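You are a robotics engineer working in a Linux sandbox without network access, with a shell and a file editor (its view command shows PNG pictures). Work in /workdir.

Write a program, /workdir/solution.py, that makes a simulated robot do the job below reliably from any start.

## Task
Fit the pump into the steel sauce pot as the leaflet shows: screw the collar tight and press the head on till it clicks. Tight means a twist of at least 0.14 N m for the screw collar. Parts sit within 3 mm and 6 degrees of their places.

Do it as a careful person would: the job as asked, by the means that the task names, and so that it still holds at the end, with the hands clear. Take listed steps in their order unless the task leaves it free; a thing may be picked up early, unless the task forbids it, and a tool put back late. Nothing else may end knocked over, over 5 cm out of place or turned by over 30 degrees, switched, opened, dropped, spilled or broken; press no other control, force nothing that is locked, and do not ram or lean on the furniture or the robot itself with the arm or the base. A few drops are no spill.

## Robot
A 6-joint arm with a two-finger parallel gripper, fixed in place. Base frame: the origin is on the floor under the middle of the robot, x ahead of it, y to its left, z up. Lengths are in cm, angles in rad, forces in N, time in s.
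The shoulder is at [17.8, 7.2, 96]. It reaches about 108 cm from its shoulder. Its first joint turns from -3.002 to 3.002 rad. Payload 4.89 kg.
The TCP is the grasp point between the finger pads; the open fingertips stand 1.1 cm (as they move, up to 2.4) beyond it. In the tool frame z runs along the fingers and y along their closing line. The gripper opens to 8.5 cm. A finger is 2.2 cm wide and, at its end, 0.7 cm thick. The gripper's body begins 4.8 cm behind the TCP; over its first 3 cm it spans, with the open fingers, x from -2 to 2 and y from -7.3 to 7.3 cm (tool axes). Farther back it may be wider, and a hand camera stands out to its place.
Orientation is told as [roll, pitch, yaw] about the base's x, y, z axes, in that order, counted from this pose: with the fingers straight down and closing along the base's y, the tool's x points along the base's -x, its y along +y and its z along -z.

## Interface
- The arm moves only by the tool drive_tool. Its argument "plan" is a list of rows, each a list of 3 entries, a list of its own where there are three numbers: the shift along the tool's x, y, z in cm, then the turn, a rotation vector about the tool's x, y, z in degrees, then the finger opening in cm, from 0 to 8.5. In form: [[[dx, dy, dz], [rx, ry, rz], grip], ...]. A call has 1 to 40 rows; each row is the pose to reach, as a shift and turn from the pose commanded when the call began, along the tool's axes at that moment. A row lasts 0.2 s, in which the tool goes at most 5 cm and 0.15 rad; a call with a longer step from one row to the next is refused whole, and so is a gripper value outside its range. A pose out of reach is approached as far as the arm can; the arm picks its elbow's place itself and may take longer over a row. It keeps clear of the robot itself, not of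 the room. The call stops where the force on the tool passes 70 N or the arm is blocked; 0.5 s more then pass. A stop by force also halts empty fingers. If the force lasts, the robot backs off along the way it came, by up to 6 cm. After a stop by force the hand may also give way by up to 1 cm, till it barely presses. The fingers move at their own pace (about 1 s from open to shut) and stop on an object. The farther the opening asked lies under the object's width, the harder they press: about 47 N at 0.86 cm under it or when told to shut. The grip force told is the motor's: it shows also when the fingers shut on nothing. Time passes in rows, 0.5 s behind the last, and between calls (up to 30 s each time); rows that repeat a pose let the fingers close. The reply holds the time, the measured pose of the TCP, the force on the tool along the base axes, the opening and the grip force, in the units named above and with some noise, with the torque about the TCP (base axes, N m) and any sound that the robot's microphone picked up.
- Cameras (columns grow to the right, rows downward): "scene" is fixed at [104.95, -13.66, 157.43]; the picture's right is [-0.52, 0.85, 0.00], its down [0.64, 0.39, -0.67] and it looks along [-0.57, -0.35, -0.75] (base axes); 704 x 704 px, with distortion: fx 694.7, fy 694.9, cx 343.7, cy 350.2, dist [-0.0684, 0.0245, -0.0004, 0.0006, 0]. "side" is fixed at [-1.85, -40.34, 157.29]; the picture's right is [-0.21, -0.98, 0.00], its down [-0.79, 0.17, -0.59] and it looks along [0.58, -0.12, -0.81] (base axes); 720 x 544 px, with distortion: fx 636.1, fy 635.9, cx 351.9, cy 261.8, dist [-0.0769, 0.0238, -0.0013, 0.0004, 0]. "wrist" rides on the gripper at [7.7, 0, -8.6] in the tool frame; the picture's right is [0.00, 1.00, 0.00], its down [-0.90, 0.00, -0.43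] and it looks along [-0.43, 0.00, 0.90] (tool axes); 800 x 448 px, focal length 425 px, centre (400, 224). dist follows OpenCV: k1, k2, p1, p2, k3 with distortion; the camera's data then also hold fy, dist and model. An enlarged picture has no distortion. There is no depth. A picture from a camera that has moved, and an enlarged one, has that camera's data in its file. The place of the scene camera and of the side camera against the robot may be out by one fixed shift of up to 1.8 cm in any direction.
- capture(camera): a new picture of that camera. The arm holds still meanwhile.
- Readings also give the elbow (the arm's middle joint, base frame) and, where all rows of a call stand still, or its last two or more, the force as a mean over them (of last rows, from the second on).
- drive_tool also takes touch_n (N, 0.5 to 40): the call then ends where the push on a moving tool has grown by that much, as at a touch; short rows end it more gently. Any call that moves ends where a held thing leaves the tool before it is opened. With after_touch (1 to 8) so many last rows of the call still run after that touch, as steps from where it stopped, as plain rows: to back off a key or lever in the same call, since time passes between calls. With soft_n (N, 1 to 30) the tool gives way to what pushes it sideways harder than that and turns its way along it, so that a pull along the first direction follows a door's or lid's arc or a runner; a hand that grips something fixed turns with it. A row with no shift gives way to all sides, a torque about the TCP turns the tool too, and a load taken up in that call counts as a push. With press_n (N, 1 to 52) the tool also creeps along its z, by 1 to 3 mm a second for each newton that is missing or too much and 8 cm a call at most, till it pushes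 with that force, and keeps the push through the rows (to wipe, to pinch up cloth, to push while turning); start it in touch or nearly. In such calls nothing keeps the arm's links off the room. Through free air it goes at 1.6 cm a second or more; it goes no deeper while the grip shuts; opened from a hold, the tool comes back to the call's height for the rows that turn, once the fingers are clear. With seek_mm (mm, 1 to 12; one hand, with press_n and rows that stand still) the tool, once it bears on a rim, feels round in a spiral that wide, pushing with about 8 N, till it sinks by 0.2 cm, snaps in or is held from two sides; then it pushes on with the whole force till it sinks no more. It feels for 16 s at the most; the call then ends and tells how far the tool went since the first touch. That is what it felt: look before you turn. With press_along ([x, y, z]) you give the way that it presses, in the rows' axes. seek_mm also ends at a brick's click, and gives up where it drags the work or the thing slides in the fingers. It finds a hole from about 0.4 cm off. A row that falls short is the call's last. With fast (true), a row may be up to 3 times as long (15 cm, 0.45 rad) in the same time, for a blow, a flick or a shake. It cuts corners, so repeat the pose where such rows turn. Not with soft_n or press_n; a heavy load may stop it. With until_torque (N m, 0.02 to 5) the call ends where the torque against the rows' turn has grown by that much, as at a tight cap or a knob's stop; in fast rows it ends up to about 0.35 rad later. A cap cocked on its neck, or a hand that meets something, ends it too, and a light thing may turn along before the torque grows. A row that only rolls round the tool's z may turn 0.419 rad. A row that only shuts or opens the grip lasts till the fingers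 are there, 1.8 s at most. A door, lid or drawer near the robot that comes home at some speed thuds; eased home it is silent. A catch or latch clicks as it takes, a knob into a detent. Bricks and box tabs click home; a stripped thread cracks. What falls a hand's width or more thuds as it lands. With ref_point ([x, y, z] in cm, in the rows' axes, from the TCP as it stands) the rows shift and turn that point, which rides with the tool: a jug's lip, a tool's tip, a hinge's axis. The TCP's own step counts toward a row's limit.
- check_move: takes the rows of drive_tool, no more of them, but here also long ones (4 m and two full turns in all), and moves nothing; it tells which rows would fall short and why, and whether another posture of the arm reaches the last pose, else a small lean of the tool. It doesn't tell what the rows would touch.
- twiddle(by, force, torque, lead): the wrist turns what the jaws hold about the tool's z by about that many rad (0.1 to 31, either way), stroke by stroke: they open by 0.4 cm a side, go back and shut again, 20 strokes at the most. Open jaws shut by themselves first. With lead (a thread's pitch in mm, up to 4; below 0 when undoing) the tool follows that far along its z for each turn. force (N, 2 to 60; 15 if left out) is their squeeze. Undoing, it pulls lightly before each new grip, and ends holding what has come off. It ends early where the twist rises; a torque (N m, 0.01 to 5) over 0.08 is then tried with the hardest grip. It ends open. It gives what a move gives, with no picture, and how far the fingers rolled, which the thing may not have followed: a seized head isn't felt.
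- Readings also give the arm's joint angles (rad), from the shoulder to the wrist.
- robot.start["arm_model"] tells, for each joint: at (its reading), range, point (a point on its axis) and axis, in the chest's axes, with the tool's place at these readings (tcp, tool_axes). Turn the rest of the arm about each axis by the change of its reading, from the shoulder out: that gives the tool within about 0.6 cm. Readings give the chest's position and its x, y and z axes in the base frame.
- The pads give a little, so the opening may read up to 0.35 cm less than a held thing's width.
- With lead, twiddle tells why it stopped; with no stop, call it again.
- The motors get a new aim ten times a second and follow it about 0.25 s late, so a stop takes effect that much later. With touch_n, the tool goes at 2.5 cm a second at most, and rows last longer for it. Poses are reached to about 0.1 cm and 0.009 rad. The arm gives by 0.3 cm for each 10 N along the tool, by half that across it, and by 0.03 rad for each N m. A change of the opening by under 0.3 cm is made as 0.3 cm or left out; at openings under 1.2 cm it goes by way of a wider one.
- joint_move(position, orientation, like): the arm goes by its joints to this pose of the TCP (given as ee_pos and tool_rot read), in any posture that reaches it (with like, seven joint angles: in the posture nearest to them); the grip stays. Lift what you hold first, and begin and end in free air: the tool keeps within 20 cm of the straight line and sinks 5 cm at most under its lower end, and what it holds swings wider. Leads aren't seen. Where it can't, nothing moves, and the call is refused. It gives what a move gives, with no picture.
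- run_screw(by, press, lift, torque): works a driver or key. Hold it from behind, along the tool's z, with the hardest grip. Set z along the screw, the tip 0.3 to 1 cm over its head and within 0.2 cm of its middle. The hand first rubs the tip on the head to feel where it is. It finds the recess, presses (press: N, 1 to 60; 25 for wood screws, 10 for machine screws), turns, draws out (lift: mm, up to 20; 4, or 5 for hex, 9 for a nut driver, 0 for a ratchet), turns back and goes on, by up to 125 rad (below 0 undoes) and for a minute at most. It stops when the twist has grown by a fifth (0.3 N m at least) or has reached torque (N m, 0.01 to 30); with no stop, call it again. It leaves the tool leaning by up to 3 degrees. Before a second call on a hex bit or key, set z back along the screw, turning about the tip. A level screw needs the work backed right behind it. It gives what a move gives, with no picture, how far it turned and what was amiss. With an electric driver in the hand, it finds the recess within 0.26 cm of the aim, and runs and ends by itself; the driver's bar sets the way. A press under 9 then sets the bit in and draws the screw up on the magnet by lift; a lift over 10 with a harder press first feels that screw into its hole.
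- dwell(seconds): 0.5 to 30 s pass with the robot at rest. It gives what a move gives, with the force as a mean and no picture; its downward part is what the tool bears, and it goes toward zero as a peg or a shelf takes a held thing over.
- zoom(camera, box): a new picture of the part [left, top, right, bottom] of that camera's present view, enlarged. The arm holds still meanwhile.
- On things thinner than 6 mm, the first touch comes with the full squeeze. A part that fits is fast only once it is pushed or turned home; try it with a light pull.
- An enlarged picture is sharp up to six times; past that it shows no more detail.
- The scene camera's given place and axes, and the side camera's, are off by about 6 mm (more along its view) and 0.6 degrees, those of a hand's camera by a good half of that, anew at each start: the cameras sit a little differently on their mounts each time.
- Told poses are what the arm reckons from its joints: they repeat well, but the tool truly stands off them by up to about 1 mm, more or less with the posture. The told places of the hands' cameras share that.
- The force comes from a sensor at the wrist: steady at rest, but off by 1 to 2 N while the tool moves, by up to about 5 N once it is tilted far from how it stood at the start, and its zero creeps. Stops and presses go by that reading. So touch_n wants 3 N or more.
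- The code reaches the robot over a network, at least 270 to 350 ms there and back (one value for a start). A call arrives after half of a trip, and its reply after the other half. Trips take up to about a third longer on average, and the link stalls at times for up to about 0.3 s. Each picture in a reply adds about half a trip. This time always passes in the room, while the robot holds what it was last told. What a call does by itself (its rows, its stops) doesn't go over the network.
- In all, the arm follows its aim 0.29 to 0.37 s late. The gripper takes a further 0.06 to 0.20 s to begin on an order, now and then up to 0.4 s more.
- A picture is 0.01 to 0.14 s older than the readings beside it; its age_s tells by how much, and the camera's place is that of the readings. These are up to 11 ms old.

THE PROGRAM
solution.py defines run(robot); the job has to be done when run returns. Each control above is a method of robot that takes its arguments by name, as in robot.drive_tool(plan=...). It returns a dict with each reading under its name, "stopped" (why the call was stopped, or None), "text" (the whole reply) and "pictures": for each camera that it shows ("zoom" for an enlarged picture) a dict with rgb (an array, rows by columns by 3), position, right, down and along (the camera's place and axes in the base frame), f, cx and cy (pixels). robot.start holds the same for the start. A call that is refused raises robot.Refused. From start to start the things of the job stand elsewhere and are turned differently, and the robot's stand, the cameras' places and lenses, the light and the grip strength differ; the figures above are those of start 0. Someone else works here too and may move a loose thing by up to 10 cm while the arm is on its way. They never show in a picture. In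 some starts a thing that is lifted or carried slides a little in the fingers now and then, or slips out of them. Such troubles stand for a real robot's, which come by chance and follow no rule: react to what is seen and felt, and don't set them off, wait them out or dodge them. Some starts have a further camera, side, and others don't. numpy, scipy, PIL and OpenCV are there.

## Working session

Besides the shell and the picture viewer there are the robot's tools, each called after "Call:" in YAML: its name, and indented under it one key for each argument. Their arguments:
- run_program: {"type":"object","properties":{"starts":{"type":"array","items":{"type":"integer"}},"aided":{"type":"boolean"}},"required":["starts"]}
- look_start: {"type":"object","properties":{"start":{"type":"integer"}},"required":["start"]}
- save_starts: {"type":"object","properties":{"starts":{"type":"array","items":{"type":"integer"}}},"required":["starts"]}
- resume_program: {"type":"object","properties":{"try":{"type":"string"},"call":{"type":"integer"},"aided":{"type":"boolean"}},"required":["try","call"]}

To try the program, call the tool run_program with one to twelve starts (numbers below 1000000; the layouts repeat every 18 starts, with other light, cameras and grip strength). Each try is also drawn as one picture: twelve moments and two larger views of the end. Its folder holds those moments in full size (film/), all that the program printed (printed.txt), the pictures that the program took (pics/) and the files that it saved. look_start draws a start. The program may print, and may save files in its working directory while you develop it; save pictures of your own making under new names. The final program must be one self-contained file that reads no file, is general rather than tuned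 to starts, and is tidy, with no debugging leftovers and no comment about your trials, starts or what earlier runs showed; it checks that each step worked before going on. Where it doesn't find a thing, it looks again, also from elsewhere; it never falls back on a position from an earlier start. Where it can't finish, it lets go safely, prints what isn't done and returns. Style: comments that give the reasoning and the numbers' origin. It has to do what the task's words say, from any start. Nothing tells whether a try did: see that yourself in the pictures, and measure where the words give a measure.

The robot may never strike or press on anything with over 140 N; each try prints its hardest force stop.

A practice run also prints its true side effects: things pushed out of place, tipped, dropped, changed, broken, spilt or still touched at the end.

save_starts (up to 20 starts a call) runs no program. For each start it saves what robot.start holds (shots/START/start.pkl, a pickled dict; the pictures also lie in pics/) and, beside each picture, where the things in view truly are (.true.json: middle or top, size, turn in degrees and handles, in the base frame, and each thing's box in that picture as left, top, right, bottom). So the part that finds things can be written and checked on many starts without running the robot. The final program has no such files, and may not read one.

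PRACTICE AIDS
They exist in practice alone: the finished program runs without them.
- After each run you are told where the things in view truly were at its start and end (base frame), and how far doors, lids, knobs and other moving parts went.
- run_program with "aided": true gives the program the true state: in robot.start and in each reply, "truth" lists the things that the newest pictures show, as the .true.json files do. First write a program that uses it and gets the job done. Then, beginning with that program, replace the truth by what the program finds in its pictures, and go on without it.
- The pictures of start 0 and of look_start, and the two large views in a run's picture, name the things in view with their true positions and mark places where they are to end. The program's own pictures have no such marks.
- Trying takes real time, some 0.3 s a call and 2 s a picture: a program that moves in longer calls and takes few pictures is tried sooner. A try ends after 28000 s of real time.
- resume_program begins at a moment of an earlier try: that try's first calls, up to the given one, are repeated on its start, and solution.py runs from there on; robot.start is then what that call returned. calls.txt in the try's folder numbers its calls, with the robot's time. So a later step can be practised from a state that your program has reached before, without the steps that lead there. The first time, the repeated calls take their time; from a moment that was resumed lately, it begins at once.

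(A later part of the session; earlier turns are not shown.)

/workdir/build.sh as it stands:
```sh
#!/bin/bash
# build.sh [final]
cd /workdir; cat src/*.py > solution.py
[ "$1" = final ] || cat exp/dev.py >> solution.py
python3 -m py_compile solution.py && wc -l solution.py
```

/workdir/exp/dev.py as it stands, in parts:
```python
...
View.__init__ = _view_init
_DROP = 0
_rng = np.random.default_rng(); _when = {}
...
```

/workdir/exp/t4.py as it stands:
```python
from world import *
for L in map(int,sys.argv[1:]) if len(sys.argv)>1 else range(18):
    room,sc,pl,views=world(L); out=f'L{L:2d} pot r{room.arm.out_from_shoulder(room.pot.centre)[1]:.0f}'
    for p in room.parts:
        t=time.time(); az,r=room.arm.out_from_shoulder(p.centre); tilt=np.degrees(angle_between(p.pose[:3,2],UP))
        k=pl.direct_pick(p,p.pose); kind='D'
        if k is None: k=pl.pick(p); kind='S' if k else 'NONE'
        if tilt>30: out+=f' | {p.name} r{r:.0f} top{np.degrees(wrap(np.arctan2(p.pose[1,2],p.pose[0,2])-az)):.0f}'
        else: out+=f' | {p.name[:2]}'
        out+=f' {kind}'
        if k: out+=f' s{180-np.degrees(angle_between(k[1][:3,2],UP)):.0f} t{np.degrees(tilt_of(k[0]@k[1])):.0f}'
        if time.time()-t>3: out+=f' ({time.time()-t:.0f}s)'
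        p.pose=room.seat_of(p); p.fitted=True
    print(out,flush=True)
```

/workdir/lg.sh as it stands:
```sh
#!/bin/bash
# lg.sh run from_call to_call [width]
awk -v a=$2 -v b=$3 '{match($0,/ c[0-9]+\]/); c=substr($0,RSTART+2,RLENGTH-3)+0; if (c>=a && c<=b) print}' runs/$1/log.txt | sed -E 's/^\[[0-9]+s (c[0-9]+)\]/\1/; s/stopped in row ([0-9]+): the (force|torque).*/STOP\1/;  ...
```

```bash
cd /workdir && (cd exp && timeout 550 python t4.py 2>&1 | cut -c1-220)
```

```text
L 0 pot r65 | barrel r102 top-58 S s110 t27 | sp D s0 t0 | pl D s0 t0 | co D s0 t0 | he D s0 t0 (13s)
L 1 pot r62 | barrel r91 top65 S s110 t27 | sp D s0 t0 | pl D s0 t0 | co D s0 t0 | he D s0 t0 (12s)
L 2 pot r60 | barrel r87 top-31 S s90 t6 | sp D s0 t0 | pl D s12 t12 | co D s0 t0 | he D s0 t0 (12s)
L 3 pot r74 | barrel r87 top69 D s54 t36 | sp D s25 t25 | pl D s0 t0 | co D s0 t0 | he D s0 t0 (12s)
L 4 pot r62 | barrel r87 top165 D s54 t32 | spring r62 top127 D s36 t54 | pl D s0 t0 | co D s0 t0 | he D s0 t0 (12s)
L 5 pot r64 | barrel r79 top-2 S s70 t14 | sp D s0 t0 | pl D s12 t12 | co D s0 t0 | he D s0 t0 (12s)
L 6 pot r73 | barrel r68 top-108 D s54 t32 | sp D s0 t0 | pl D s0 t0 | co D s0 t0 | he D s0 t0 (12s)
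L 7 pot r54 | barrel r64 top70 D s54 t30 | sp D s0 t0 | pl D s0 t0 | co D s0 t0 | he D s0 t0 (12s)
L 8 pot r63 | barrel r69 top-20 D s54 t30 | sp D s0 t0 | pl D s0 t0 | co D s0 t0 | he D s0 t0 (13s)
L 9 pot r57 | barrel r52 top-92 S s90 t6 | spring r68 top72 D s36 t54 | plunger r71 top-15 S s90 t5 | co D s0 t0 | he D s0 t0 (14s)
L10 pot r70 | barrel r94 top58 S s90 t21 | sp D s0 t0 | pl D s0 t0 | co D s0 t0 | he D s0 t0 (13s)
L11 pot r64 | barrel r89 top-83 D s54 t32 | sp D s0 t0 | pl D s0 t0 | co D s0 t0 | he D s0 t0 (13s)
L12 pot r50 | barrel r68 top154 S s70 t14 | sp D s0 t0 | pl D s0 t0 | co D s0 t0 | he D s0 t0 (12s)
L13 pot r79 | barrel r64 top-156 D s54 t32 | sp D s0 t0 | pl D s0 t0 | co D s0 t0 | he D s0 t0 (11s)
L14 pot r67 | barrel r87 top-17 S s90 t2 | sp D s0 t0 | pl D s0 t0 | co D s0 t0 | he D s0 t0 (12s)
L15 pot r50 | barrel r71 top168 S s70 t14 | sp D s0 t0 | pl D s0 t0 | co D s0 t0 | he D s0 t0 (11s)
L16 pot r63 | barrel r91 top-61 S s90 t11 | sp D s0 t0 | pl D s0 t0 | co D s0 t0 | he D s0 t0 (11s)
L17 pot r69 | barrel r69 top50 D s54 t30 | sp D s0 t0 | pl D s0 t0 | co D s0 t0 | he D s0 t0 (11s)
```

```bash
cd /workdir && sed -n 44,68p runs/025_start128/calls.txt | cut -c1-260; ./lg.sh 025_start128 43 65 | grep -E "fit barrel" | cut -c1-200; grep -l "slipped" runs/0*/log.txt | while read f; do echo $f $(grep -c "INJECTED" $f) $(grep "!! .*slipped" $f | sed -E "s/.*c([0-9]+)\].*the ([a-z]+) slipped.*/\2@\1/"); done
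```

```text
44 140.8 s drive_tool
45 141.2 s capture
46 142.9 s drive_tool
47 144.4 s drive_tool
48 147.8 s drive_tool
49 150.6 s drive_tool
50 152.4 s drive_tool
51 154.4 s drive_tool
52 156.3 s drive_tool
53 159.2 s drive_tool
54 159.6 s capture
55 163.9 s drive_tool
56 164.3 s capture
57 168.6 s drive_tool
58 168.9 s capture
59 170.7 s drive_tool
60 172.2 s drive_tool
61 175.6 s drive_tool
62 178.4 s drive_tool
63 180.3 s drive_tool
64 183.2 s drive_tool
65 185.1 s drive_tool
66 187.0 s drive_tool
67 194.7 s drive_tool
68 195.0 s capture
c43 fit barrel v[15, 16] q0.84 w178 <[34.56 -51.19 74.82] tilt84.2 yaw169> moved [-0.14 0.01 0.01] E [-0.04 0.02 0.08] tilt 84 
c43 fit barrel v[15, 16] q0.83 w172 <[34.56 -51.19 74.83] tilt84.4 yaw169> moved [-0. 0. 0.] E [-0.05 0.03 0.07] tilt 84 
c45 fit barrel v[17] q0.83 w113 <[34.57 -51.21 74.83] tilt84.4 yaw-30> moved [0. -0.03 0.] E [-0.05 0. 0.07] tilt 84 
c52 > fit barrel
c56 fit barrel v[18, 19] q0.87 w198 <[33.71 -51.33 74.86] tilt84.3 yaw-152> moved [-0.04 -0.01 0.04] E [-0.03 -0. 0.11] tilt 84 
c56 fit barrel v[18, 19] q0.82 w170 <[33.7 -51.33 74.82] tilt84.4 yaw-152> moved [-0. 0. 0.] E [-0.04 0. 0.07] tilt 84 
c58 fit barrel v[20] q0.85 w119 <[33.7 -51.31 74.82] tilt84.4 yaw-35> moved [-0.01 0.01 0.] E [-0.04 0.02 0.07] tilt 84 
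runs/015_start13/log.txt 0 head@196
runs/015_start8/log.txt 0 barrel@42
runs/018_start15/log.txt 0 spring@75 head@244
runs/018_start6/log.txt 0 head@188 head@213 head@229
runs/018_start7/log.txt 0 head@211
runs/019_start15/log.txt 0 barrel@50 barrel@64
runs/019_start17/log.txt 0 spring@58
runs/023_start105/log.txt 0 spring@75 head@223
runs/024_start112/log.txt 2 barrel@37 spring@86
runs/024_start113/log.txt 5 barrel@37 spring@102 plunger@172 collar@235 head@344
runs/024_start114/log.txt 2 barrel@41 spring@111
runs/024_start115/log.txt 5 barrel@37 spring@88 plunger@106 collar@170 head@278
runs/024_start116/log.txt 3 barrel@37 spring@103 plunger@120
runs/024_start117/log.txt 2 barrel@52 spring@104
runs/024_start118/log.txt 3 barrel@38 barrel@52 spring@104 plunger@122 plunger@178 plunger@328
runs/024_start119/log.txt 3 barrel@37 spring@78 plunger@96
runs/025_start123/log.txt 0 barrel@36
runs/025_start126/log.txt 0 barrel@36
runs/025_start128/log.txt 0 barrel@50 barrel@64
```

```bash
cd /workdir && cat src/40_arm.py src/60_grasps.py
```

```text
# --------------------------------------------------------------------------------------
# The arm.
# --------------------------------------------------------------------------------------

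class Setback(Exception):
    """A step didn't work out; it is worth looking again and trying anew."""


class Arm:
    """Kinematics with the elbow up and the wrist unflipped, as the arm starts. The lengths
    (cm) are those between the axes of robot.start["arm_model"]."""

    UPPER, FORE, WRIST, SIDE, TOOL = 42.5, 39.2, 10.0, 13.4, 24.2
    LINK_RADIUS = 6.0
    # The robot's own plate and camera mast, drawn round where check_move stops the arm.
    BODY = Box(None, (-14, 20), (-22, 22), (72, 80)), Box(None, (-12, -5.5), (-21, -9), (80, 142))

    def __init__(self, start):
        model = start["arm_model"]
        self.shoulder = np.add(start["chest position"], model["point"][0])
        self.limits = np.array([span for span in model["range"] if span[1] > span[0]])

    def joints(self, tool):
        """Joint angles for tool poses; NaN where out of reach, near a joint's end or with the
        elbow nearly straight."""
        x, z = tool[..., :3, 0], tool[..., :3, 2]
        wrist = tool[..., :3, 3] - self.TOOL * z - self.shoulder
        with np.errstate(invalid="ignore"):
            base = (np.arctan2(wrist[..., 1], wrist[..., 0])
                    - np.arcsin(self.SIDE / norm(wrist[..., :2])))
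            out, side = heading(base), heading(base + np.pi / 2)
            dip = np.arctan2(-(z * out).sum(-1), -z[..., 2])
            far = (wrist * out).sum(-1) - self.WRIST * np.cos(dip)
            high = wrist[..., 2] + self.WRIST * np.sin(dip)
            bend = np.arccos((far ** 2 + high ** 2 - self.UPPER ** 2 - self.FORE ** 2)
                             / (2 * self.UPPER * self.FORE))
        lift = np.arctan2(far, high) - np.arctan2(self.FORE * np.sin(bend),
                                                  self.UPPER + self.FORE * np.cos(bend))
        unrolled = -heading(base, np.pi / 2 + dip)
        roll = np.arctan2((x * np.cross(z, unrolled)).sum(-1), (x * unrolled).sum(-1))
        joints = np.stack([base, lift, bend, lift + bend - dip, angle_between(z, side), roll], -1)
        inside = (joints > self.limits[:, 0] + 0.05) & (joints < self.limits[:, 1] - 0.05)
        return np.where((inside.all(-1) & (bend > 0.2))[..., None], joints, np.nan)

    def chain(self, joints):
        """Elbow, end of the forearm, wrist centre and the tool's pose at these angles."""
        base, lift, bend, pitch, swing, roll = np.moveaxis(joints, -1, 0)
        dip, side = lift + bend - pitch, heading(base + np.pi / 2)
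        elbow = self.shoulder + self.UPPER * heading(base, lift)
        forearm = elbow + self.FORE * heading(base, lift + bend)
        link = heading(base, np.pi / 2 + dip)
        wrist = forearm + self.SIDE * side + self.WRIST * link
        z = np.cos(swing)[..., None] * side - np.sin(swing)[..., None] * heading(base, dip)
        y = np.sin(roll)[..., None] * link - np.cos(roll)[..., None] * np.cross(z, link)
        return elbow, forearm, wrist, frame_of_axes(y, z, wrist + self.TOOL * z)

    def pose(self, joints):
        return self.chain(joints)[3]

    def links(self, joints):
        """Centres of balls of LINK_RADIUS that cover the elbow, the forearm and the wrist."""
        elbow, forearm, wrist, tool = self.chain(joints)
        side = self.SIDE * heading(joints[..., 0] + np.pi / 2)
        return np.stack([elbow + share * (forearm - elbow) for share in np.linspace(0, 1, 7)]
                        + [elbow + side, forearm + side / 2, forearm + side,
                           wrist, wrist + 5 * tool[..., :3, 2]], -2)

    def out_from_shoulder(self, point):
        """(azimuth, distance) of a point from the first joint's axis."""
        offset = (point - self.shoulder)[..., :2]
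        return np.arctan2(offset[..., 1], offset[..., 0]), norm(offset)


DOWN = turn([0, np.pi, 0])
ROW_SHIFT, ROW_TURN = 4.5, 0.135     # a tenth under what a row may do
CARRYING_PACE = 2.6                  # cm a row: a part that slips isn't flung off the table


def eased(count):
    """Shares of a way, from rest to rest; the largest step is 1.3 times the mean."""
    time = np.linspace(0, 1, count + 1)
    speeds = ramp(np.minimum(time[1:] + time[:-1], 2 - time[1:] - time[:-1]), 0, 0.45)
    return np.cumsum(speeds) / speeds.sum()


def straight(start, goal, shares):
    poses = start @ turn(np.multiply.outer(shares, turn_of(invert(start) @ goal)))
    poses[:, :3, 3] += np.multiply.outer(shares, (goal - start)[:3, 3])
    return poses


def rows_needed(poses, pace=ROW_SHIFT):
    """How many rows each step between these poses takes at least."""
    steps = invert(poses[:-1]) @ poses[1:]
    return np.maximum(norm(steps[:, :3, 3]) / pace, norm(turn_of(steps)) / ROW_TURN)


class Hand:
    """The robot's calls in terms of poses, and what the hand holds."""

    def __init__(self, robot):
        self.robot, self.arm = robot, Arm(robot.start)
        self.order, self.clicked = OPEN, False
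        self.part = self.hold = self.held_width = None    # hold: the part's pose in the tool frame
        self.note(robot.start)
        self.eye = Eye(robot.start["pictures"]["wrist"], self.pose)

    def note(self, reply):
        rotation = Rotation.from_euler("xyz", reply["tool_rot"]).as_matrix()
        self.pose = frame(rotation, reply["ee_pos"]) @ DOWN
        self.joints = np.delete(reply["joint angles"], 2)     # the third is a dummy
        self.opening, self.stopped = reply["gripper_width"], reply.get("stopped")
        self.force = np.array(reply.get("mean force", reply["ft_force"]))
        self.torque = np.array(reply["ft_torque"])
        # Of all the parts only the head clicks.
        self.clicked |= any(word in str(reply.get("heard")) for word in ("snap", "click"))

    def follow(self, poses, **guards):
        """Drive through the poses, one a row. True if nothing stopped it."""
        for first in range(0, len(poses), 40):
            steps = invert(poses[first - 1] if first else self.pose) @ poses[first:first + 40]
            plan = [[step[:3, 3].tolist(), np.degrees(turn_of(step)).tolist(), float(self.order)]
                    for step in steps]
            reply = self.robot.drive_tool(plan=plan, **guards)
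            self.note(reply)
            if "out of reach" in reply["text"]:
                raise Setback("the arm can't get there")
            if self.stopped:
                break
        self.check_hold()
        return not self.stopped

    def check_hold(self):
        """The fingers are told 0.9 cm under the width, so they close up on a lost part."""
        if self.part and self.opening < self.held_width - 0.45:
            part = self.part
            part.pose, self.part = self.pose @ self.hold, None
            raise Setback(f"the {part.name} slipped out of the fingers")

    def line(self, goal, pace=3.0, **guards):
        count = int(1.35 * rows_needed(np.array([self.pose, goal]), pace)[0]) + 1
        return self.follow(straight(self.pose, goal, np.r_[eased(count), 1]), **guards)

    def land(self, goal):
        """A line, and a second one for what the joints' play has left over."""
        if self.line(goal) and norm((self.pose - goal)[:3, 3]) > 0.04:
            self.line(goal)

    def feel(self, goal, careful=()):
        """A line that ends at a touch of 4 N, just clear of the noise; True if it did. As a
        stop comes 0.3 s late, it creeps near the `careful` distances before the goal."""
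        length = norm((goal - self.pose)[:3, 3])
        done = [0.0]
        while done[-1] < length:
            slow = any(-0.6 < length - done[-1] - place < 0.8 for place in careful)
            done.append(done[-1] + (0.16 if slow else 0.45))
        shares = np.minimum(np.r_[done[1:], length] / max(length, 1e-3), 1)
        return not self.follow(straight(self.pose, goal, shares), touch_n=4.0)

    def sweep(self, joints):
        """Along a close row of joint angles, easing in and out; slowly with a part in the hand."""
        pace = CARRYING_PACE if self.part else ROW_SHIFT
        run = np.r_[0, np.cumsum(rows_needed(self.arm.pose(joints), pace) + 1e-6)]
        stations = np.r_[eased(int(1.35 * run[-1]) + 2), 1] * run[-1]
        path = np.stack([np.interp(stations, run, angles) for angles in joints.T], -1)
        if not self.follow(self.arm.pose(path)):
            raise Setback(f"the arm was stopped on its way ({self.stopped})")

    def fingers(self, opening):
        self.order = np.clip(opening, 0, OPEN)
        self.follow(np.array([self.pose] * 2))

    def release(self, opening):
        self.part.pose, self.part = self.pose @ self.hold, None
        self.fingers(opening)

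    def view(self, point=None, radius=None):
        """A picture; with a point and a radius, enlarged to that ball (six times at most)."""
        if point is None:
            picture = self.robot.capture(camera="wrist")["pictures"]["wrist"]
        else:
            size = np.array(self.eye.shape[::-1])
            local = carry(invert(self.pose @ self.eye.mount), point)
            half = np.clip(self.eye.f * radius / local[2] / size[1], 1 / 12, 0.5) * size
            centre = np.clip(self.eye.f * local[:2] / local[2] + size / 2, half, size - half)
            box = np.round(np.r_[centre - half, centre + half]).astype(int).tolist()
            picture = self.robot.zoom(camera="wrist", box=box)["pictures"]["zoom"]
        carried = self.part.hulls(self.pose @ self.hold) if self.part else ()
        return View(self.eye, picture, self.pose, self.opening, carried)


# --------------------------------------------------------------------------------------
# Planning how to take a part, and how to bring it into the pot or back onto the table.
# --------------------------------------------------------------------------------------

MOST_TILT = np.radians(57)     # beyond this the wrist comes down to the table
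STANDOFF, LIFT, STROKE = 5.0, 3.0, 7.0
FINGER_PLAY, LEAST_PLAY = 1.3, 0.6     # how much wider than a part the fingers come down

# The part's pose, the tool's pose in the part's frame, the width there and the fingers' play.
Pick = collections.namedtuple("Pick", "pose grasp width play")


def tilt_of(tools):
    return angle_between(tools[..., :3, 2], -UP)


def backed(tools, distance):
    return tools @ shift([0, 0, -distance])


def raised(poses, height):
    return shift(height * UP) @ poses


def fits_round(part, tools, opening):
    """The gap between the part and the hand at these tool poses in the part's frame."""
    hand = carry(tools, np.concatenate(hand_points(round(opening, 1))))
    skin = carry(invert(tools), part.skin)
    gaps = [part.distance(hand, np.eye(4))] + [box.distance(skin) for box in finger_boxes(opening)]
    return np.concatenate(gaps, 1).min(1)


def pinches_across(part):
    """Poses of the fingertips with the pads closing across the part's axis, each with its width,
    its slant (the approach's angle from the part's top) and a merit. A lying part is taken at
    about 45 degrees, so the hand leans 45 degrees the other way when the part is upright, and
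    no second grip is needed."""
    for (rank, (radius, bottom, top, reach)), degrees, aside, flip in itertools.product(
            enumerate(part.grips), (0, 12, 25, 36, 45, 54, 70, 90, 100, 110, 126, 135, 155, 180),
            (-0.8, -0.5, -0.3, 0, 0.15, 0.3, 0.45), (1, -1)):
        slant, halfway = np.radians(degrees), (bottom + top) / 2
        corner = reach - bottom + PAD_HALF_WIDTH * np.sin(slant)
        level = np.interp(degrees, (60, 61, 119, 120), (bottom + corner, halfway, halfway, top - corner))
        tips = frame_of_axes([0, flip, 0], -heading(0, slant), (aside, 0, level))
        x, _, z = carry(invert(tips), np.arange(bottom + 0.05, top, 0.1)[:, None] * UP).T
        # The length of the axis between the pads; less is counted close to their edges.
        between = ramp(-abs(x), -PAD_HALF_WIDTH, -0.6) * ramp(-z, 0, 0.3) * (-z < PAD_LENGTH)
        contact = 0.1 * between.sum()
        if contact >= 0.35:
            merit = min(contact, 1.6) - 0.6 * slant - 0.4 * rank - 0.2 * abs(aside) * np.cos(slant) ** 2
            yield tips, 2 * radius, slant, merit


def pinches_endways(part):
    """The same with the pads on a round part's two ends: for one that has rolled up against
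    something, which leaves no room for a finger behind it."""
    length = part.corners[:, 2].max()
    if part.lathed and length < OPEN - FINGER_PLAY:
        for aside, beyond, flip in itertools.product(np.linspace(-0.7, 0.7, 5), (0, 0.2, 0.4), (1, -1)):
            tips = frame_of_axes([0, 0, flip], [-1, 0, 0], (-beyond, aside, length / 2))
            yield tips, length, np.pi / 2, beyond - 0.5 * abs(aside) - 2


@functools.lru_cache(maxsize=None)
def grasps_of(part):
    """Tool poses all round the part, in its frame; the width at each, its slant and a merit."""
    tools, rows = [], []
    for tips, width, slant, merit in itertools.chain(pinches_across(part), pinches_endways(part)):
        around = spin(circle_steps(36)) @ backed(tips, fingertip(width))
        unlike = around[:1] if part.lathed else around
        clear = np.full(len(around), True) & (fits_round(part, unlike, width + 0.15) > 0)
        for back in (0, 1, 2.5):
            clear &= fits_round(part, backed(unlike, back), width + FINGER_PLAY) > 0.05
        # The camera measures best from beside the part's free end, and with the spout toward it.
        merits = merit - 1.5 * np.maximum(around[:, 2, 0], 0) + 0.6 * (not part.lathed) * around[:, 0, 0]
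        tools.append(around[clear])
        rows += [(width, slant, each) for each in merits[clear]]
    return np.concatenate(tools), *np.transpose(rows)


def like_poses(part, pose):
    """The poses in which the part looks as in this one: round parts with their x upward, so
    that the grasps include the most upright, and the spring either way round."""
    poses = [pose]
    if part.name == "spring":
        poses.append(pose @ shift(2 * part.middle) @ DOWN)
    if part.lathed:
        poses = [each @ spin(np.arctan2(each[2, 1], each[2, 0])) for each in poses]
    return poses


def rests_for(part, grasp):
    """The ways in which the part, held so, can be set down without too much lean of the hand."""
    for rest in part.rests + part.perches:
        rolled = rest @ spin(circle_steps(72 if part.lathed else 1))
        tilts = tilt_of(rolled @ grasp)
        if tilts.min() < MOST_TILT:
            yield rolled[tilts.argmin()]


class Planner:
    def __init__(self, room):
        self.room, self.hand, self.arm = room, room.hand, room.arm

    def strain(self, tools):
        """A cost for the arm's way there, for a nearly straight elbow and a wrist near its end."""
        joints = self.arm.joints(tools)
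        cost = (0.1 * abs(joints - self.hand.joints).max(-1) + ramp(-joints[..., 2], -0.6, -0.2)
                + 0.6 * ramp(abs(joints[..., 5]), 2.5, 3.0))
        return np.where(np.isfinite(cost), cost, np.inf)

    def picks(self, part, pose, play, most_slant=np.pi, useful=lambda grasp: True):
        """Clear grasps of the part lying so, with the fingers `play` wider; the best first."""
        grasps, widths, slants, merits = grasps_of(part)
        poses = np.array(like_poses(part, pose))
        which, index = np.divmod(np.arange(len(poses) * len(grasps)), len(grasps))
        tools = poses[which] @ grasps[index]
        merit = merits[index] - 0.6 * tilt_of(tools) - self.strain(tools)
        merit[(tilt_of(tools) > MOST_TILT) | (slants[index] > most_slant)] = -np.inf
        order = [k for k in np.argsort(-merit) if np.isfinite(merit[k]) and useful(grasps[index[k]])]
        ready, given = [], set()
        for first in range(0, len(order), 60):
            batch = np.array(order[first:first + 60])
            for width in set(widths[index[batch]]):
                left = batch[widths[index[batch]] == width]
                gaps = np.full(len(left), 1.5)
                for back, lift, wider in ((0, 0, play), (0, 0, 0), (0, LIFT, 0), (2, 0, play),
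                                          (STANDOFF, 0, play)):
                    moved = raised(backed(tools[left], back), lift)
                    gaps = np.minimum(gaps, self.room.clearance(moved, width + wider, [part], flat=2.5))
                    left, gaps = left[gaps > play / 6.5], gaps[gaps > play / 6.5]
                ready += zip(merit[left] + 1.2 * np.sqrt(gaps), left)
            # Room adds 1.5 at most, so these can't be outdone by any grasp still unchecked.
            bound = merit[order[first + 60]] + 1.5 if first + 60 < len(order) else -np.inf
            ready.sort()
            while ready and ready[-1][0] >= bound:
                k = ready.pop()[1]
                # Grasps that differ only round a round part's axis lead to the same.
                kind = (*grasps[index[k], 2].round(2), widths[index[k]]) if part.lathed else k
                if kind not in given:
                    given.add(kind)
                    yield Pick(poses[which[k]], grasps[index[k]], widths[index[k]], play)

    def release_height(self, part, hold, width):
        """How low the held part's origin goes: till it bears, or as far as the fingers let."""
        if part.landing is not None:
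            return part.landing
        lowest = carry(invert(hold), hand_points(round(width, 1))[0])[:, 2].min()
        return part.entry + 0.2 - lowest

    def insertion(self, part, hold, width, wanted=None):
        """The yaw at which the part, held so, can best be set into the pot; None if at none."""
        low = self.release_height(part, hold, width)
        if low > part.entry - 0.85 and part.landing is None:
            return None
        yaws = circle_steps(36) + (wanted or 0)
        tools = shift(self.room.pot.pose[:3, 3]) @ spin(yaws) @ invert(hold)
        if tilt_of(tools[0]) > part.most_lean + 0.15:
            return None
        ends = raised(tools, min(low, part.seat) if part.name == "head" else low), raised(tools, part.entry + 1)
        near = np.min([self.room.clearance(end, width + FINGER_PLAY, [part]) for end in ends], 0)
        around = np.min([self.room.clearance(end, width + FINGER_PLAY, self.room.pump)
                         for end in (*ends, backed(ends[0], STANDOFF))], 0)
        costs = self.strain(ends[0]) + self.strain(ends[1]) + 2 * ramp(-around, -4, 0)
        if wanted is not None:
            costs += 3 * (yaws != yaws[0])
        costs[(near < 0.05) | (around < 0.3)] = np.inf
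        return yaws[costs.argmin()] if np.isfinite(costs.min()) else None

    def direct_pick(self, part, pose):
        """A grasp with which the part can go straight into the pot, or None."""
        for pick in itertools.islice(self.picks(part, pose, FINGER_PLAY, part.most_lean), 40):
            if self.insertion(part, invert(pick.grasp), pick.width) is not None:
                return pick
        return None

    def layings(self, part, grasp, width, rests):
        """Poses on free table in which the held part can be let go, the most upright first,
        then those with its top toward the robot."""
        found = []
        for rest, spot in itertools.product(rests, self.room.free_spots(part)):
            poses = shift(spot) @ spin(circle_steps(12)) @ rest
            tools = poses @ grasp
            gaps = np.min([self.room.clearance(end, width + FINGER_PLAY, [part], flat=10)
                           for end in (tools, raised(tools, LIFT), backed(tools, STANDOFF))], 0)
            outward = poses[:, :3, 2] @ heading(self.arm.out_from_shoulder(spot)[0])
            costs = self.strain(tools) + outward - 4 * rest[2, 2] + ramp(-gaps, -2, 0)
            found += zip(costs[gaps > 0.2], poses[gaps > 0.2])
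        return [pose for _, pose in sorted(found, key=lambda entry: entry[0])]

    def shifting_pick(self, part, pose, gain):
        """A grasp with which the part can be set on free table, its axis pointing at least
        `gain` more upward than now; or None."""
        def good(rests):
            return any(rest[2, 2] > pose[2, 2] + gain for rest in rests)

        for play in (FINGER_PLAY, LEAST_PLAY):
            picks = self.picks(part, pose, play, useful=lambda grasp: good(rests_for(part, grasp)))
            for pick in itertools.islice(picks, 100):
                if good(self.layings(part, pick.grasp, pick.width, rests_for(part, pick.grasp))):
                    return pick
        return None

    def onward_pick(self, part, pose):
        """A grasp to fit the part with, or else one to stand it more upright."""
        return self.direct_pick(part, pose) or self.shifting_pick(part, pose, 0.6)

    def pick(self, part):
        """A part that is far off or hemmed in is first carried to a better place as it lies."""
        return self.onward_pick(part, part.pose) or self.shifting_pick(part, part.pose, -0.6)

    def laying(self, part, grasp, width):
        """Where to set the held part down, if possible so that the next grasp leads onward."""
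        rests = list(rests_for(part, grasp))
        poses = self.layings(part, grasp, width, rests)
        if not poses:
            # It has slid so that the fingertips land first, or it has to be put down as it hangs.
            points = np.r_[part.corners, carry(grasp, hand_points(round(width, 1))[0])]
            rests = [raised(rest, 0.05 - carry(rest, points)[:, 2].min())
                     for rest in rests + [DOWN @ invert(grasp)]]
            poses = self.layings(part, grasp, width, rests)
        if not poses:
            raise Setback(f"there is no room to lay the {part.name} down")
        return next((pose for pose in poses[:6] if self.onward_pick(part, pose)), poses[0])

    def stroke(self, part):
        """For a part too close to something to be grasped: the first and last pose of a stroke
        with shut fingers that slides it into the open."""
        room, skin = self.room, carry(part.pose, part.skin)
        leans = turn(np.r_[[0 * UP], 0.35 * heading(circle_steps(8)), 0.7 * heading(circle_steps(8))])
        best = (-np.inf, None)
        for azimuth in circle_steps(24):
            way = heading(azimuth)
            steps = np.linspace(0, STROKE, 5)[:, None] * way
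            slid = skin + steps[:, None]
            space = np.min([room.distance(slid, [part]), room.clutter.distance(slid),
                            room.clutter.table_inset(slid)], (0, 2))
            if space.min() < space[0] - 0.2:
                continue
            tools = np.concatenate([leans @ spin(azimuth + roll) @ DOWN for roll in circle_steps(4)])
            behind = part.centre + (((skin - part.centre) @ way).min() - 1.8) * way
            tools = np.concatenate([backed(shift(behind + aside * np.cross(UP, way)) @ tools, fingertip(0))
                                    for aside in (0, -0.7, 0.7)])
            lowest = carry(tools, hand_points(0.0)[0])[..., 2].min(1)
            tools[:, 2, 3] += skin[:, 2].min() + 0.35 - lowest
            gaps = np.min([room.clearance(backed(tools, back), 0, flat=10) for back in (0, STANDOFF)]
                          + [room.clearance(shift(step) @ tools, 0, [part], flat=10) for step in steps], 0)
            # The fingers will want 3 cm round it, and the palm 8 cm from anything tall.
            palm = part.centre + steps[-1:] + 8 * UP
            gain = min(space[-1], 3) + min(room.distance(palm, [part])[0], room.clutter.distance(palm)[0], 8)
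            off_centre = np.arange(len(tools)) >= len(tools) / 3
            merit = gain + np.minimum(gaps, 1) - tilt_of(tools) - self.strain(tools) - 1.5 * off_centre
            merit[~(gaps > 0.25)] = -np.inf
            if merit.max() > best[0]:
                best = merit.max(), shift(steps[[0, -1]]) @ tools[merit.argmax()]
        if best[1] is None:
            raise Setback(f"there is no room to take the {part.name}")
        return best[1]
```

```bash
cd /workdir && for d in runs/019_* runs/023_* runs/025_*; do echo "$(basename $d): $(grep -E '> take barrel|!! .*barrel' $d/log.txt | sed -E 's/^\[[0-9]+s (c[0-9]+)\] *> take barrel <[^>]*> /\1 /; s/.*!!.*barrel ([a-z]+).*/!\1/; s/ +/ /g; s/ 1.30//' | tr '\n' ' ')"; done; grep -n -A14 'barrel = \|"barrel"' src/20_things.py | head -60
```

```text
019_start10: c27 <[ 1.97 -0.72 7.2 ] tilt90.0 yaw-20> 2.52 c42 <[ 1.44 0. 12.42] tilt126.0 yaw0> 2.52 
019_start15: c28 <[1.75 0. 8.02] tilt110.0 yaw180> 2.52 c42 <[ 1.44 0. 12.42] tilt126.0 yaw0> 2.52 !slipped c56 <[ 1.44 0. 12.42] tilt126.0 yaw0> 2.52 !slipped c80 <[ 1.42 -0.25 12.42] tilt126.0 yaw-10> 2.52 
019_start16: c27 <[1.87 0.33 7.2 ] tilt90.0 yaw10> 2.52 c43 <[ 1.44 0. 12.42] tilt126.0 yaw0> 2.52 
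019_start17: c28 <[ 1.44 0. 12.42] tilt126.0 yaw0> 2.52 
019_start6: c28 <[ 1.42 0.25 12.42] tilt126.0 yaw10> 2.52 
019_start7: c28 <[ 1.44 0. 12.42] tilt126.0 yaw0> 2.52 
023_start100: c28 <[ 1.97 -0.72 7.2 ] tilt90.0 yaw-20> 2.52 c44 <[ 1.14 0. 12.42] tilt126.0 yaw0> 2.52 
023_start101: c27 <[1.9 0. 7.2] tilt90.0 yaw0> 2.52 c43 <[ 1.44 0. 12.42] tilt126.0 yaw0> 2.52 
023_start102: c28 <[1.75 0. 8.02] tilt110.0 yaw0> 2.52 c43 <[ 1.44 0. 12.42] tilt126.0 yaw0> 2.52 
023_start103: c27 <[ 1.42 0.25 12.42] tilt126.0 yaw10> 2.52 
023_start104: c28 <[2.1 0. 7.2] tilt90.0 yaw0> 2.52 c44 <[ 1.42 0.25 12.42] tilt126.0 yaw10> 2.52 c50 <[ 1.42 0.25 12.42] tilt126.0 yaw10> 2.52 
023_start105: c28 <[1.97 0.72 7.2 ] tilt90.0 yaw20> 2.52 c44 <[ 1.44 0. 12.42] tilt126.0 yaw0> 2.52 
023_start106: c27 <[1.87 0.33 7.2 ] tilt90.0 yaw10> 2.52 c43 <[ 1.44 0. 12.42] tilt126.0 yaw0> 2.52 
023_start107: c28 <[ 1.44 0. 12.42] tilt126.0 yaw0> 2.52 
023_start108: c28 <[2.27 0.4 1.16] tilt70.0 yaw-170> 0.80 c43 <[ 1.44 0. 12.42] tilt126.0 yaw0> 2.52 
023_start109: c28 <[2.27 0.4 1.16] tilt70.0 yaw-170> 0.80 c44 <[ 1.44 0. 12.42] tilt126.0 yaw0> 2.52 
023_start110: c28 <[1.9 0. 7.2] tilt90.0 yaw0> 2.52 c42 <[ 1.44 0. 12.42] tilt126.0 yaw0> 2.52 
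023_start111: c28 <[ 1.35 -0.49 12.42] tilt126.0 yaw-20> 2.52 
025_start120: c28 <[1.75 0. 8.02] tilt110.0 yaw0> 2.52 c43 <[ 1.44 0. 12.42] tilt126.0 yaw0> 2.52 
025_start121: c27 <[ 1.42 0.25 12.42] tilt126.0 yaw10> 2.52 
025_start122: c27 <[2.1 0. 7.2] tilt90.0 yaw0> 2.52 c43 <[ 1.42 0.25 12.42] tilt126.0 yaw10> 2.52 
025_start123: c28 <[1.97 0.72 7.2 ] tilt90.0 yaw20> 2.52 !slipped c52 <[ 1.44 0. 12.42] tilt126.0 yaw0> 2.52 
025_start124: c27 <[1.87 0.33 7.2 ] tilt90.0 yaw10> 2.52 c43 <[ 1.44 0. 12.42] tilt126.0 yaw0> 2.52 
025_start125: c28 <[ 1.44 0. 12.42] tilt126.0 yaw0> 2.52 
025_start126: c28 <[2.27 0.4 1.16] tilt70.0 yaw-170> 0.80 !slipped c52 <[ 1.44 0. 12.42] tilt126.0 yaw0> 2.52 
025_start127: c27 <[2.1 0. 7.2] tilt90.0 yaw0> 2.52 c43 <[ 1.35 0.49 12.42] tilt126.0 yaw20> 2.52 
025_start128: c28 <[1.9 0. 7.2] tilt90.0 yaw0> 2.52 c43 <[ 1.42 0.25 12.42] tilt126.0 yaw10> 2.52 !slipped c56 <[ 1.42 0.25 12.42] tilt126.0 yaw10> 2.52 !slipped c80 <[ 1.42 0.25 12.42] tilt126.0 yaw10> 2.52 
025_start129: c28 <[ 1.35 -0.49 12.42] tilt126.0 yaw-20> 2.52 
025_start130: c28 <[ 1.42 -0.25 12.42] tilt126.0 yaw-10> 2.52 
025_start131: c28 <[1.75 0. 8.02] tilt110.0 yaw0> 2.52 c44 <[ 1.44 0. 12.42] tilt126.0 yaw0> 2.52 
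102:    barrel = Part(
103:        "barrel",
104-        lathe("white", (0, 0.4), (4, 0.4), (4.8, 1.26), (9.6, 1.26), (9.6, 1.74),
105-              (9.9, 1.74), (9.9, 1.26), (BARREL_LENGTH, 1.26)),
106-        (0, 0, 6.5), [lying(84.4)],
107-        [(1.26, 9.9, BARREL_LENGTH, 10.12), (1.26, 4.8, 9.6, 5.5), (0.4, 0, 4, 0.3)],
108-        entry=NECK_TOP, narrows=[NECK_TOP - 4.7], landing=NECK_TOP - 9.6, seat=NECK_TOP - 9.6,
109-        rims=[(1.03, BARREL_LENGTH, 1)])
110-    spring = Part(
111-        "spring", lathe("wire", (0.06, 0.76), (3.54, 0.76)),
112-        (0, 0, 1.8), [-UP, lying(90)], [(0.78, 0, 3.6, 1.9), (0.78, 0, 3.6, 1.3)],
113-        entry=BARREL_TOP, narrows=[BARREL_TOP], landing=None, seat=NECK_TOP - 4.4, fuzz=0.08)
114-    plunger = Part(
115-        "plunger",
116-        lathe("red", (0, 0.75), (0.15, 0.89), (1.8, 0.89))
117-        + lathe("white", (1.8, 0.495), (PLUNGER_LENGTH, 0.495)),
```

```bash
cd /workdir && ./lg.sh 019_start15 42 65 | grep -E "drive|= \(<" | cut -c1-200; ./lg.sh 025_start128 78 100 | grep -E "drive|= \(<|fit barrel v" | cut -c1-200; ./lg.sh 025_start123 28 37 | grep -E "drive" | cut -c1-200; cat exp/mkres.py; grep -h "left the tool" runs/01[589]*/log.txt runs/023*/log.txt | grep -v INJ | cut -c1-170
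```

```text
c42 = (<[73.57 30.17 74.77] tilt84.4 yaw29>,<[1.44 0. 12.42] tilt126.0 yaw0>,2.52,1.30) cpu0
c48 drive 12 {'touch_n': 4.0} [62.83, 24.17, 77.44] F [-1.8, 0.0, 0.2] Mz -0.03 w 3.84 q7 2.78 
c50 drive 4 {} [62.87, 24.18, 80.44] F [-1.3, 0.6, -0.1] Mz -0.08 w 1.65 q7 2.78 stopped in row 4: the held thing left the tool; the commanded pose is now the measured on
c56 = (<[73.36 29.29 74.77] tilt84.4 yaw36>,<[1.44 0. 12.42] tilt126.0 yaw0>,2.52,1.30) cpu0
c61 drive 12 {'touch_n': 4.0} [63.56, 22.12, 77.36] F [-1.3, -0.4, 0.2] Mz -0.01 w 3.89 q7 2.608 
c64 drive 29 {} [56.27, 22.43, 88.56] F [-0.9, -0.5, 0.4] Mz 0.01 w 1.6 q7 2.532 stopped in row 9: the held thing left the tool; the commanded pose is now the measured on
c80 fit barrel v[26, 27] q0.76 w165 <[34.11 -54.14 74.79] tilt84.1 yaw157> moved [0.09 -0.09 -0.] E [-0.02 0. 0.07] tilt 84 
c80 fit barrel v[26, 27] q0.79 w180 <[34.11 -54.15 74.8] tilt84.1 yaw84> moved [-0. -0. 0.] E [-0.02 0. 0.07] tilt 84 
c80 fit barrel v[26, 27] q0.78 w175 <[34.11 -54.15 74.8] tilt84.2 yaw98> moved [0.01 0.02 -0.] E [-0.01 0.01 0.07] tilt 84 
c80 fit barrel v[26, 27] q0.77 w168 <[34.11 -54.15 74.82] tilt84.4 yaw83> moved [0.01 0.01 0.] E [-0.01 0.01 0.07] tilt 84 
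c80 = (<[34.11 -54.15 74.82] tilt84.4 yaw-32>,<[1.42 0.25 12.42] tilt126.0 yaw10>,2.52,1.30) cpu0
c82 fit barrel v[28] q0.84 w115 <[34.1 -54.15 74.82] tilt84.4 yaw-32> moved [-0.01 0. 0.] E [-0.02 0.01 0.07] tilt 84 
c85 drive 12 {'touch_n': 4.0} [23.87, -47.48, 77.48] F [-0.6, 1.2, 0.4] Mz -0.01 w 3.85 q7 2.039 
c90 fit barrel v[30] q0.94 w92 <[57.53 -43.83 87.21] tilt44.3 yaw58> moved [-0.01 -0.02 0.] E [-0.07 -0.05 0.02] tilt 44 
c90 fit barrel v[30] q0.95 w99 <[57.56 -43.77 87.23] tilt45.0 yaw59> moved [-0.01 -0.05 -0.03] E [-0.07 -0.06 -0.01] tilt 44 
c94 drive 38 {'touch_n': 4.0} [48.08, -42.23, 89.28] F [-2.4, 1.7, 0.2] Mz 0.39 w 2.45 q7 1.004 STOP34
c100 fit barrel v[31, 32] q0.83 w118 <[47.61 -43.79 77.05] tilt0.6 yaw60> moved [0.01 -0.09 0.02] E [0.05 0.04 0.05] tilt 0 
c100 fit barrel v[31, 32] q0.56 w22 <[47.01 -45.15 77.32] tilt9.2 yaw60> moved [-0.2 -0.5 -1.29] E [-0.21 -0.5 0.25] tilt 0 
c100 fit barrel v[31, 32] q0.15 w-140 <[47.95 -43.76 79.84] tilt1.8 yaw60> moved [0.21 -0.08 -0.19] E [0.27 0.05 2.84] tilt 0 
c33 drive 12 {'touch_n': 4.0} [50.85, 55.12, 77.46] F [0.6, 0.0, 0.5] Mz -0.09 w 3.87 q7 -2.993 
c36 drive 31 {} [61.51, 19.48, 88.41] F [-0.3, -0.5, 0.2] Mz -0.02 w 1.34 q7 -2.599 thud stopped in row 23: the held thing left the tool; the commanded pose is now the me
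"""mkres.py RUN body.py : solution.py for resume_program; body defines go(job)."""
import sys,pickle,subprocess,numpy as np
run,body=sys.argv[1:3]; L=int(run.split('start')[1])
subprocess.run(['/workdir/build.sh'])
S=pickle.load(open(f'/workdir/shots/{L if L<54 else L%18}/start.pkl','rb')); st=pickle.load(open(f'/workdir/runs/{run}/state.pkl','rb'))
pot=[r['pose'] for r in st['fits'] if r['name']=='pot' and r['q']>.5][-1]
li=lambda a: np.array(a).tolist()
D=dict(arm_model={k:li(v) if k in('point','range') else None for k,v in S['arm_model'].items()},chest=li(S['chest position']),scene={k:li(S['pictures']['scene'][k]) for k in('down','along','position')},error=li(st['error']),tone=li(st['tone']),table=float(st['table']),pot=li(pot))
open('/workdir/solution.py','a').write(f'''
_D={D!r}
def truth(job,name):
    job.hand.view()
    return [(t['centre'],t['tilt'],t.get('yaw',t.get('turn'))) for t in _st['truth'] or [] if name in t['name']]
def run(robot):
    r=_Robot(robot); pic=r.capture(camera='wrist'); s=dict(r.dwell(seconds=0.5)); s.update({{'arm_model':_D['arm_model'],'chest position':_D['chest'],'pictures':dict(wrist=pic['pictures']['wrist'],scene=_D['scene'])}}); r.start=s
    job=Job(r); eye=job.hand.eye; eye.error=np.array(_D['error']); eye.table_tone=np.float32(_D['tone']); job.room.table=_D['table']; job.room.pot.pose=np.array(_D['pot'])
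    try: go(job)
    except Exception: print(traceback.format_exc()[-700:])
    pickle.dump(dict(fits=_st.get('fits'), error=eye.error, tone=eye.table_tone, mount=eye.told_mount, table=job.room.table), open('state.pkl', 'wb'))
def stage(job,n):
    for p in job.room.parts[:n]: p.pose=job.room.seat_of(p); p.fitted=True
def resurvey(job):
    job.hand.line(raised(job.hand.pose,max(108-job.hand.pose[2,3],0.1))); v=job.scout.overviews(SURVEY); job.scout.sight_pot(v); job.scout.take_stock(v)
'''+open(body).read())
[474s c196]    drive 27 {} [39.96, 57.29, 87.02] F [0.8, -0.4, 0.4] Mz -0.01 w 2.85 q7 -0.604  stopped in row 8: the held thing left the tool; the commanded pose is now t
[120s c42]   drive 38 {'touch_n': 4.0} [51.4, 41.59, 90.5] F [-0.8, -0.5, 1.4] Mz -0.11 w 1.6 q7 -1.248  stopped in row 27: the held thing left the tool; the commanded po
[208s c75]    drive 13 {} [33.67, 51.32, 94.9] F [-0.5, -0.3, 0.1] Mz 0.0 w 0.73 q7 -1.773 thud stopped in row 13: the held thing left the tool; the commanded pose is now
[650s c244]    drive 16 {} [42.94, 40.44, 93.23] F [0.5, -0.5, 1.3] Mz 0.01 w 2.88 q7 1.803 thud stopped in row 11: the held thing left the tool; the commanded pose is no
[483s c188]    drive 38 {} [42.17, -47.53, 96.66] F [0.1, 0.6, 0.2] Mz -0.02 w 2.89 q7 -0.74  stopped in row 16: the held thing left the tool; the commanded pose is now t
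[544s c213]    drive 4 {} [52.01, -38.98, 80.36] F [-1.3, -1.7, -0.2] Mz -0.26 w 2.85 q7 0.103  stopped in row 4: the held thing left the tool; the commanded pose is now 
[589s c229]    drive 40 {} [51.84, -42.79, 94.27] F [0.0, 0.6, -0.4] Mz 0.02 w 2.85 q7 0.047 thud stopped in row 13: the held thing left the tool; the commanded pose is n
[550s c211]    drive 40 {} [42.05, 32.55, 83.42] F [0.2, 0.1, 0.1] Mz -0.05 w 2.88 q7 -1.52  stopped in row 13: the held thing left the tool; the commanded pose is now th
[150s c50]    drive 4 {} [62.87, 24.18, 80.44] F [-1.3, 0.6, -0.1] Mz -0.08 w 1.65 q7 2.78  stopped in row 4: the held thing left the tool; the commanded pose is now the 
[178s c64]    drive 29 {} [56.27, 22.43, 88.56] F [-0.9, -0.5, 0.4] Mz 0.01 w 1.6 q7 2.532  stopped in row 9: the held thing left the tool; the commanded pose is now the 
[148s c58]    drive 4 {} [49.98, 71.95, 81.27] F [0.1, -0.5, -1.1] Mz 0.0 w 0.59 q7 -1.744  stopped in row 4: the held thing left the tool; the commanded pose is now the 
[203s c75]    drive 17 {} [39.36, 47.31, 92.68] F [0.3, 0.6, -0.6] Mz 0.01 w 0.56 q7 -0.48 thud stopped in row 12: the held thing left the tool; the commanded pose is now
[571s c223]    drive 16 {} [49.28, 30.77, 84.26] F [0.4, -0.4, -1.0] Mz 0.03 w 2.84 q7 1.431  stopped in row 5: the held thing left the tool; the commanded pose is now th
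```

```bash
cd /workdir && sed -i 's/^_DROP = 0/_DROP = 1/' exp/dev.py && ./build.sh && (cd exp && nohup python t25.py 1 spring,plunger,collar,barrel 0 1 2 3 4 5 6 7 8 9 10 11 12 13 14 15 16 17 > /tmp/t25.txt 2>&1 &)
```

```text
2353 solution.py
```

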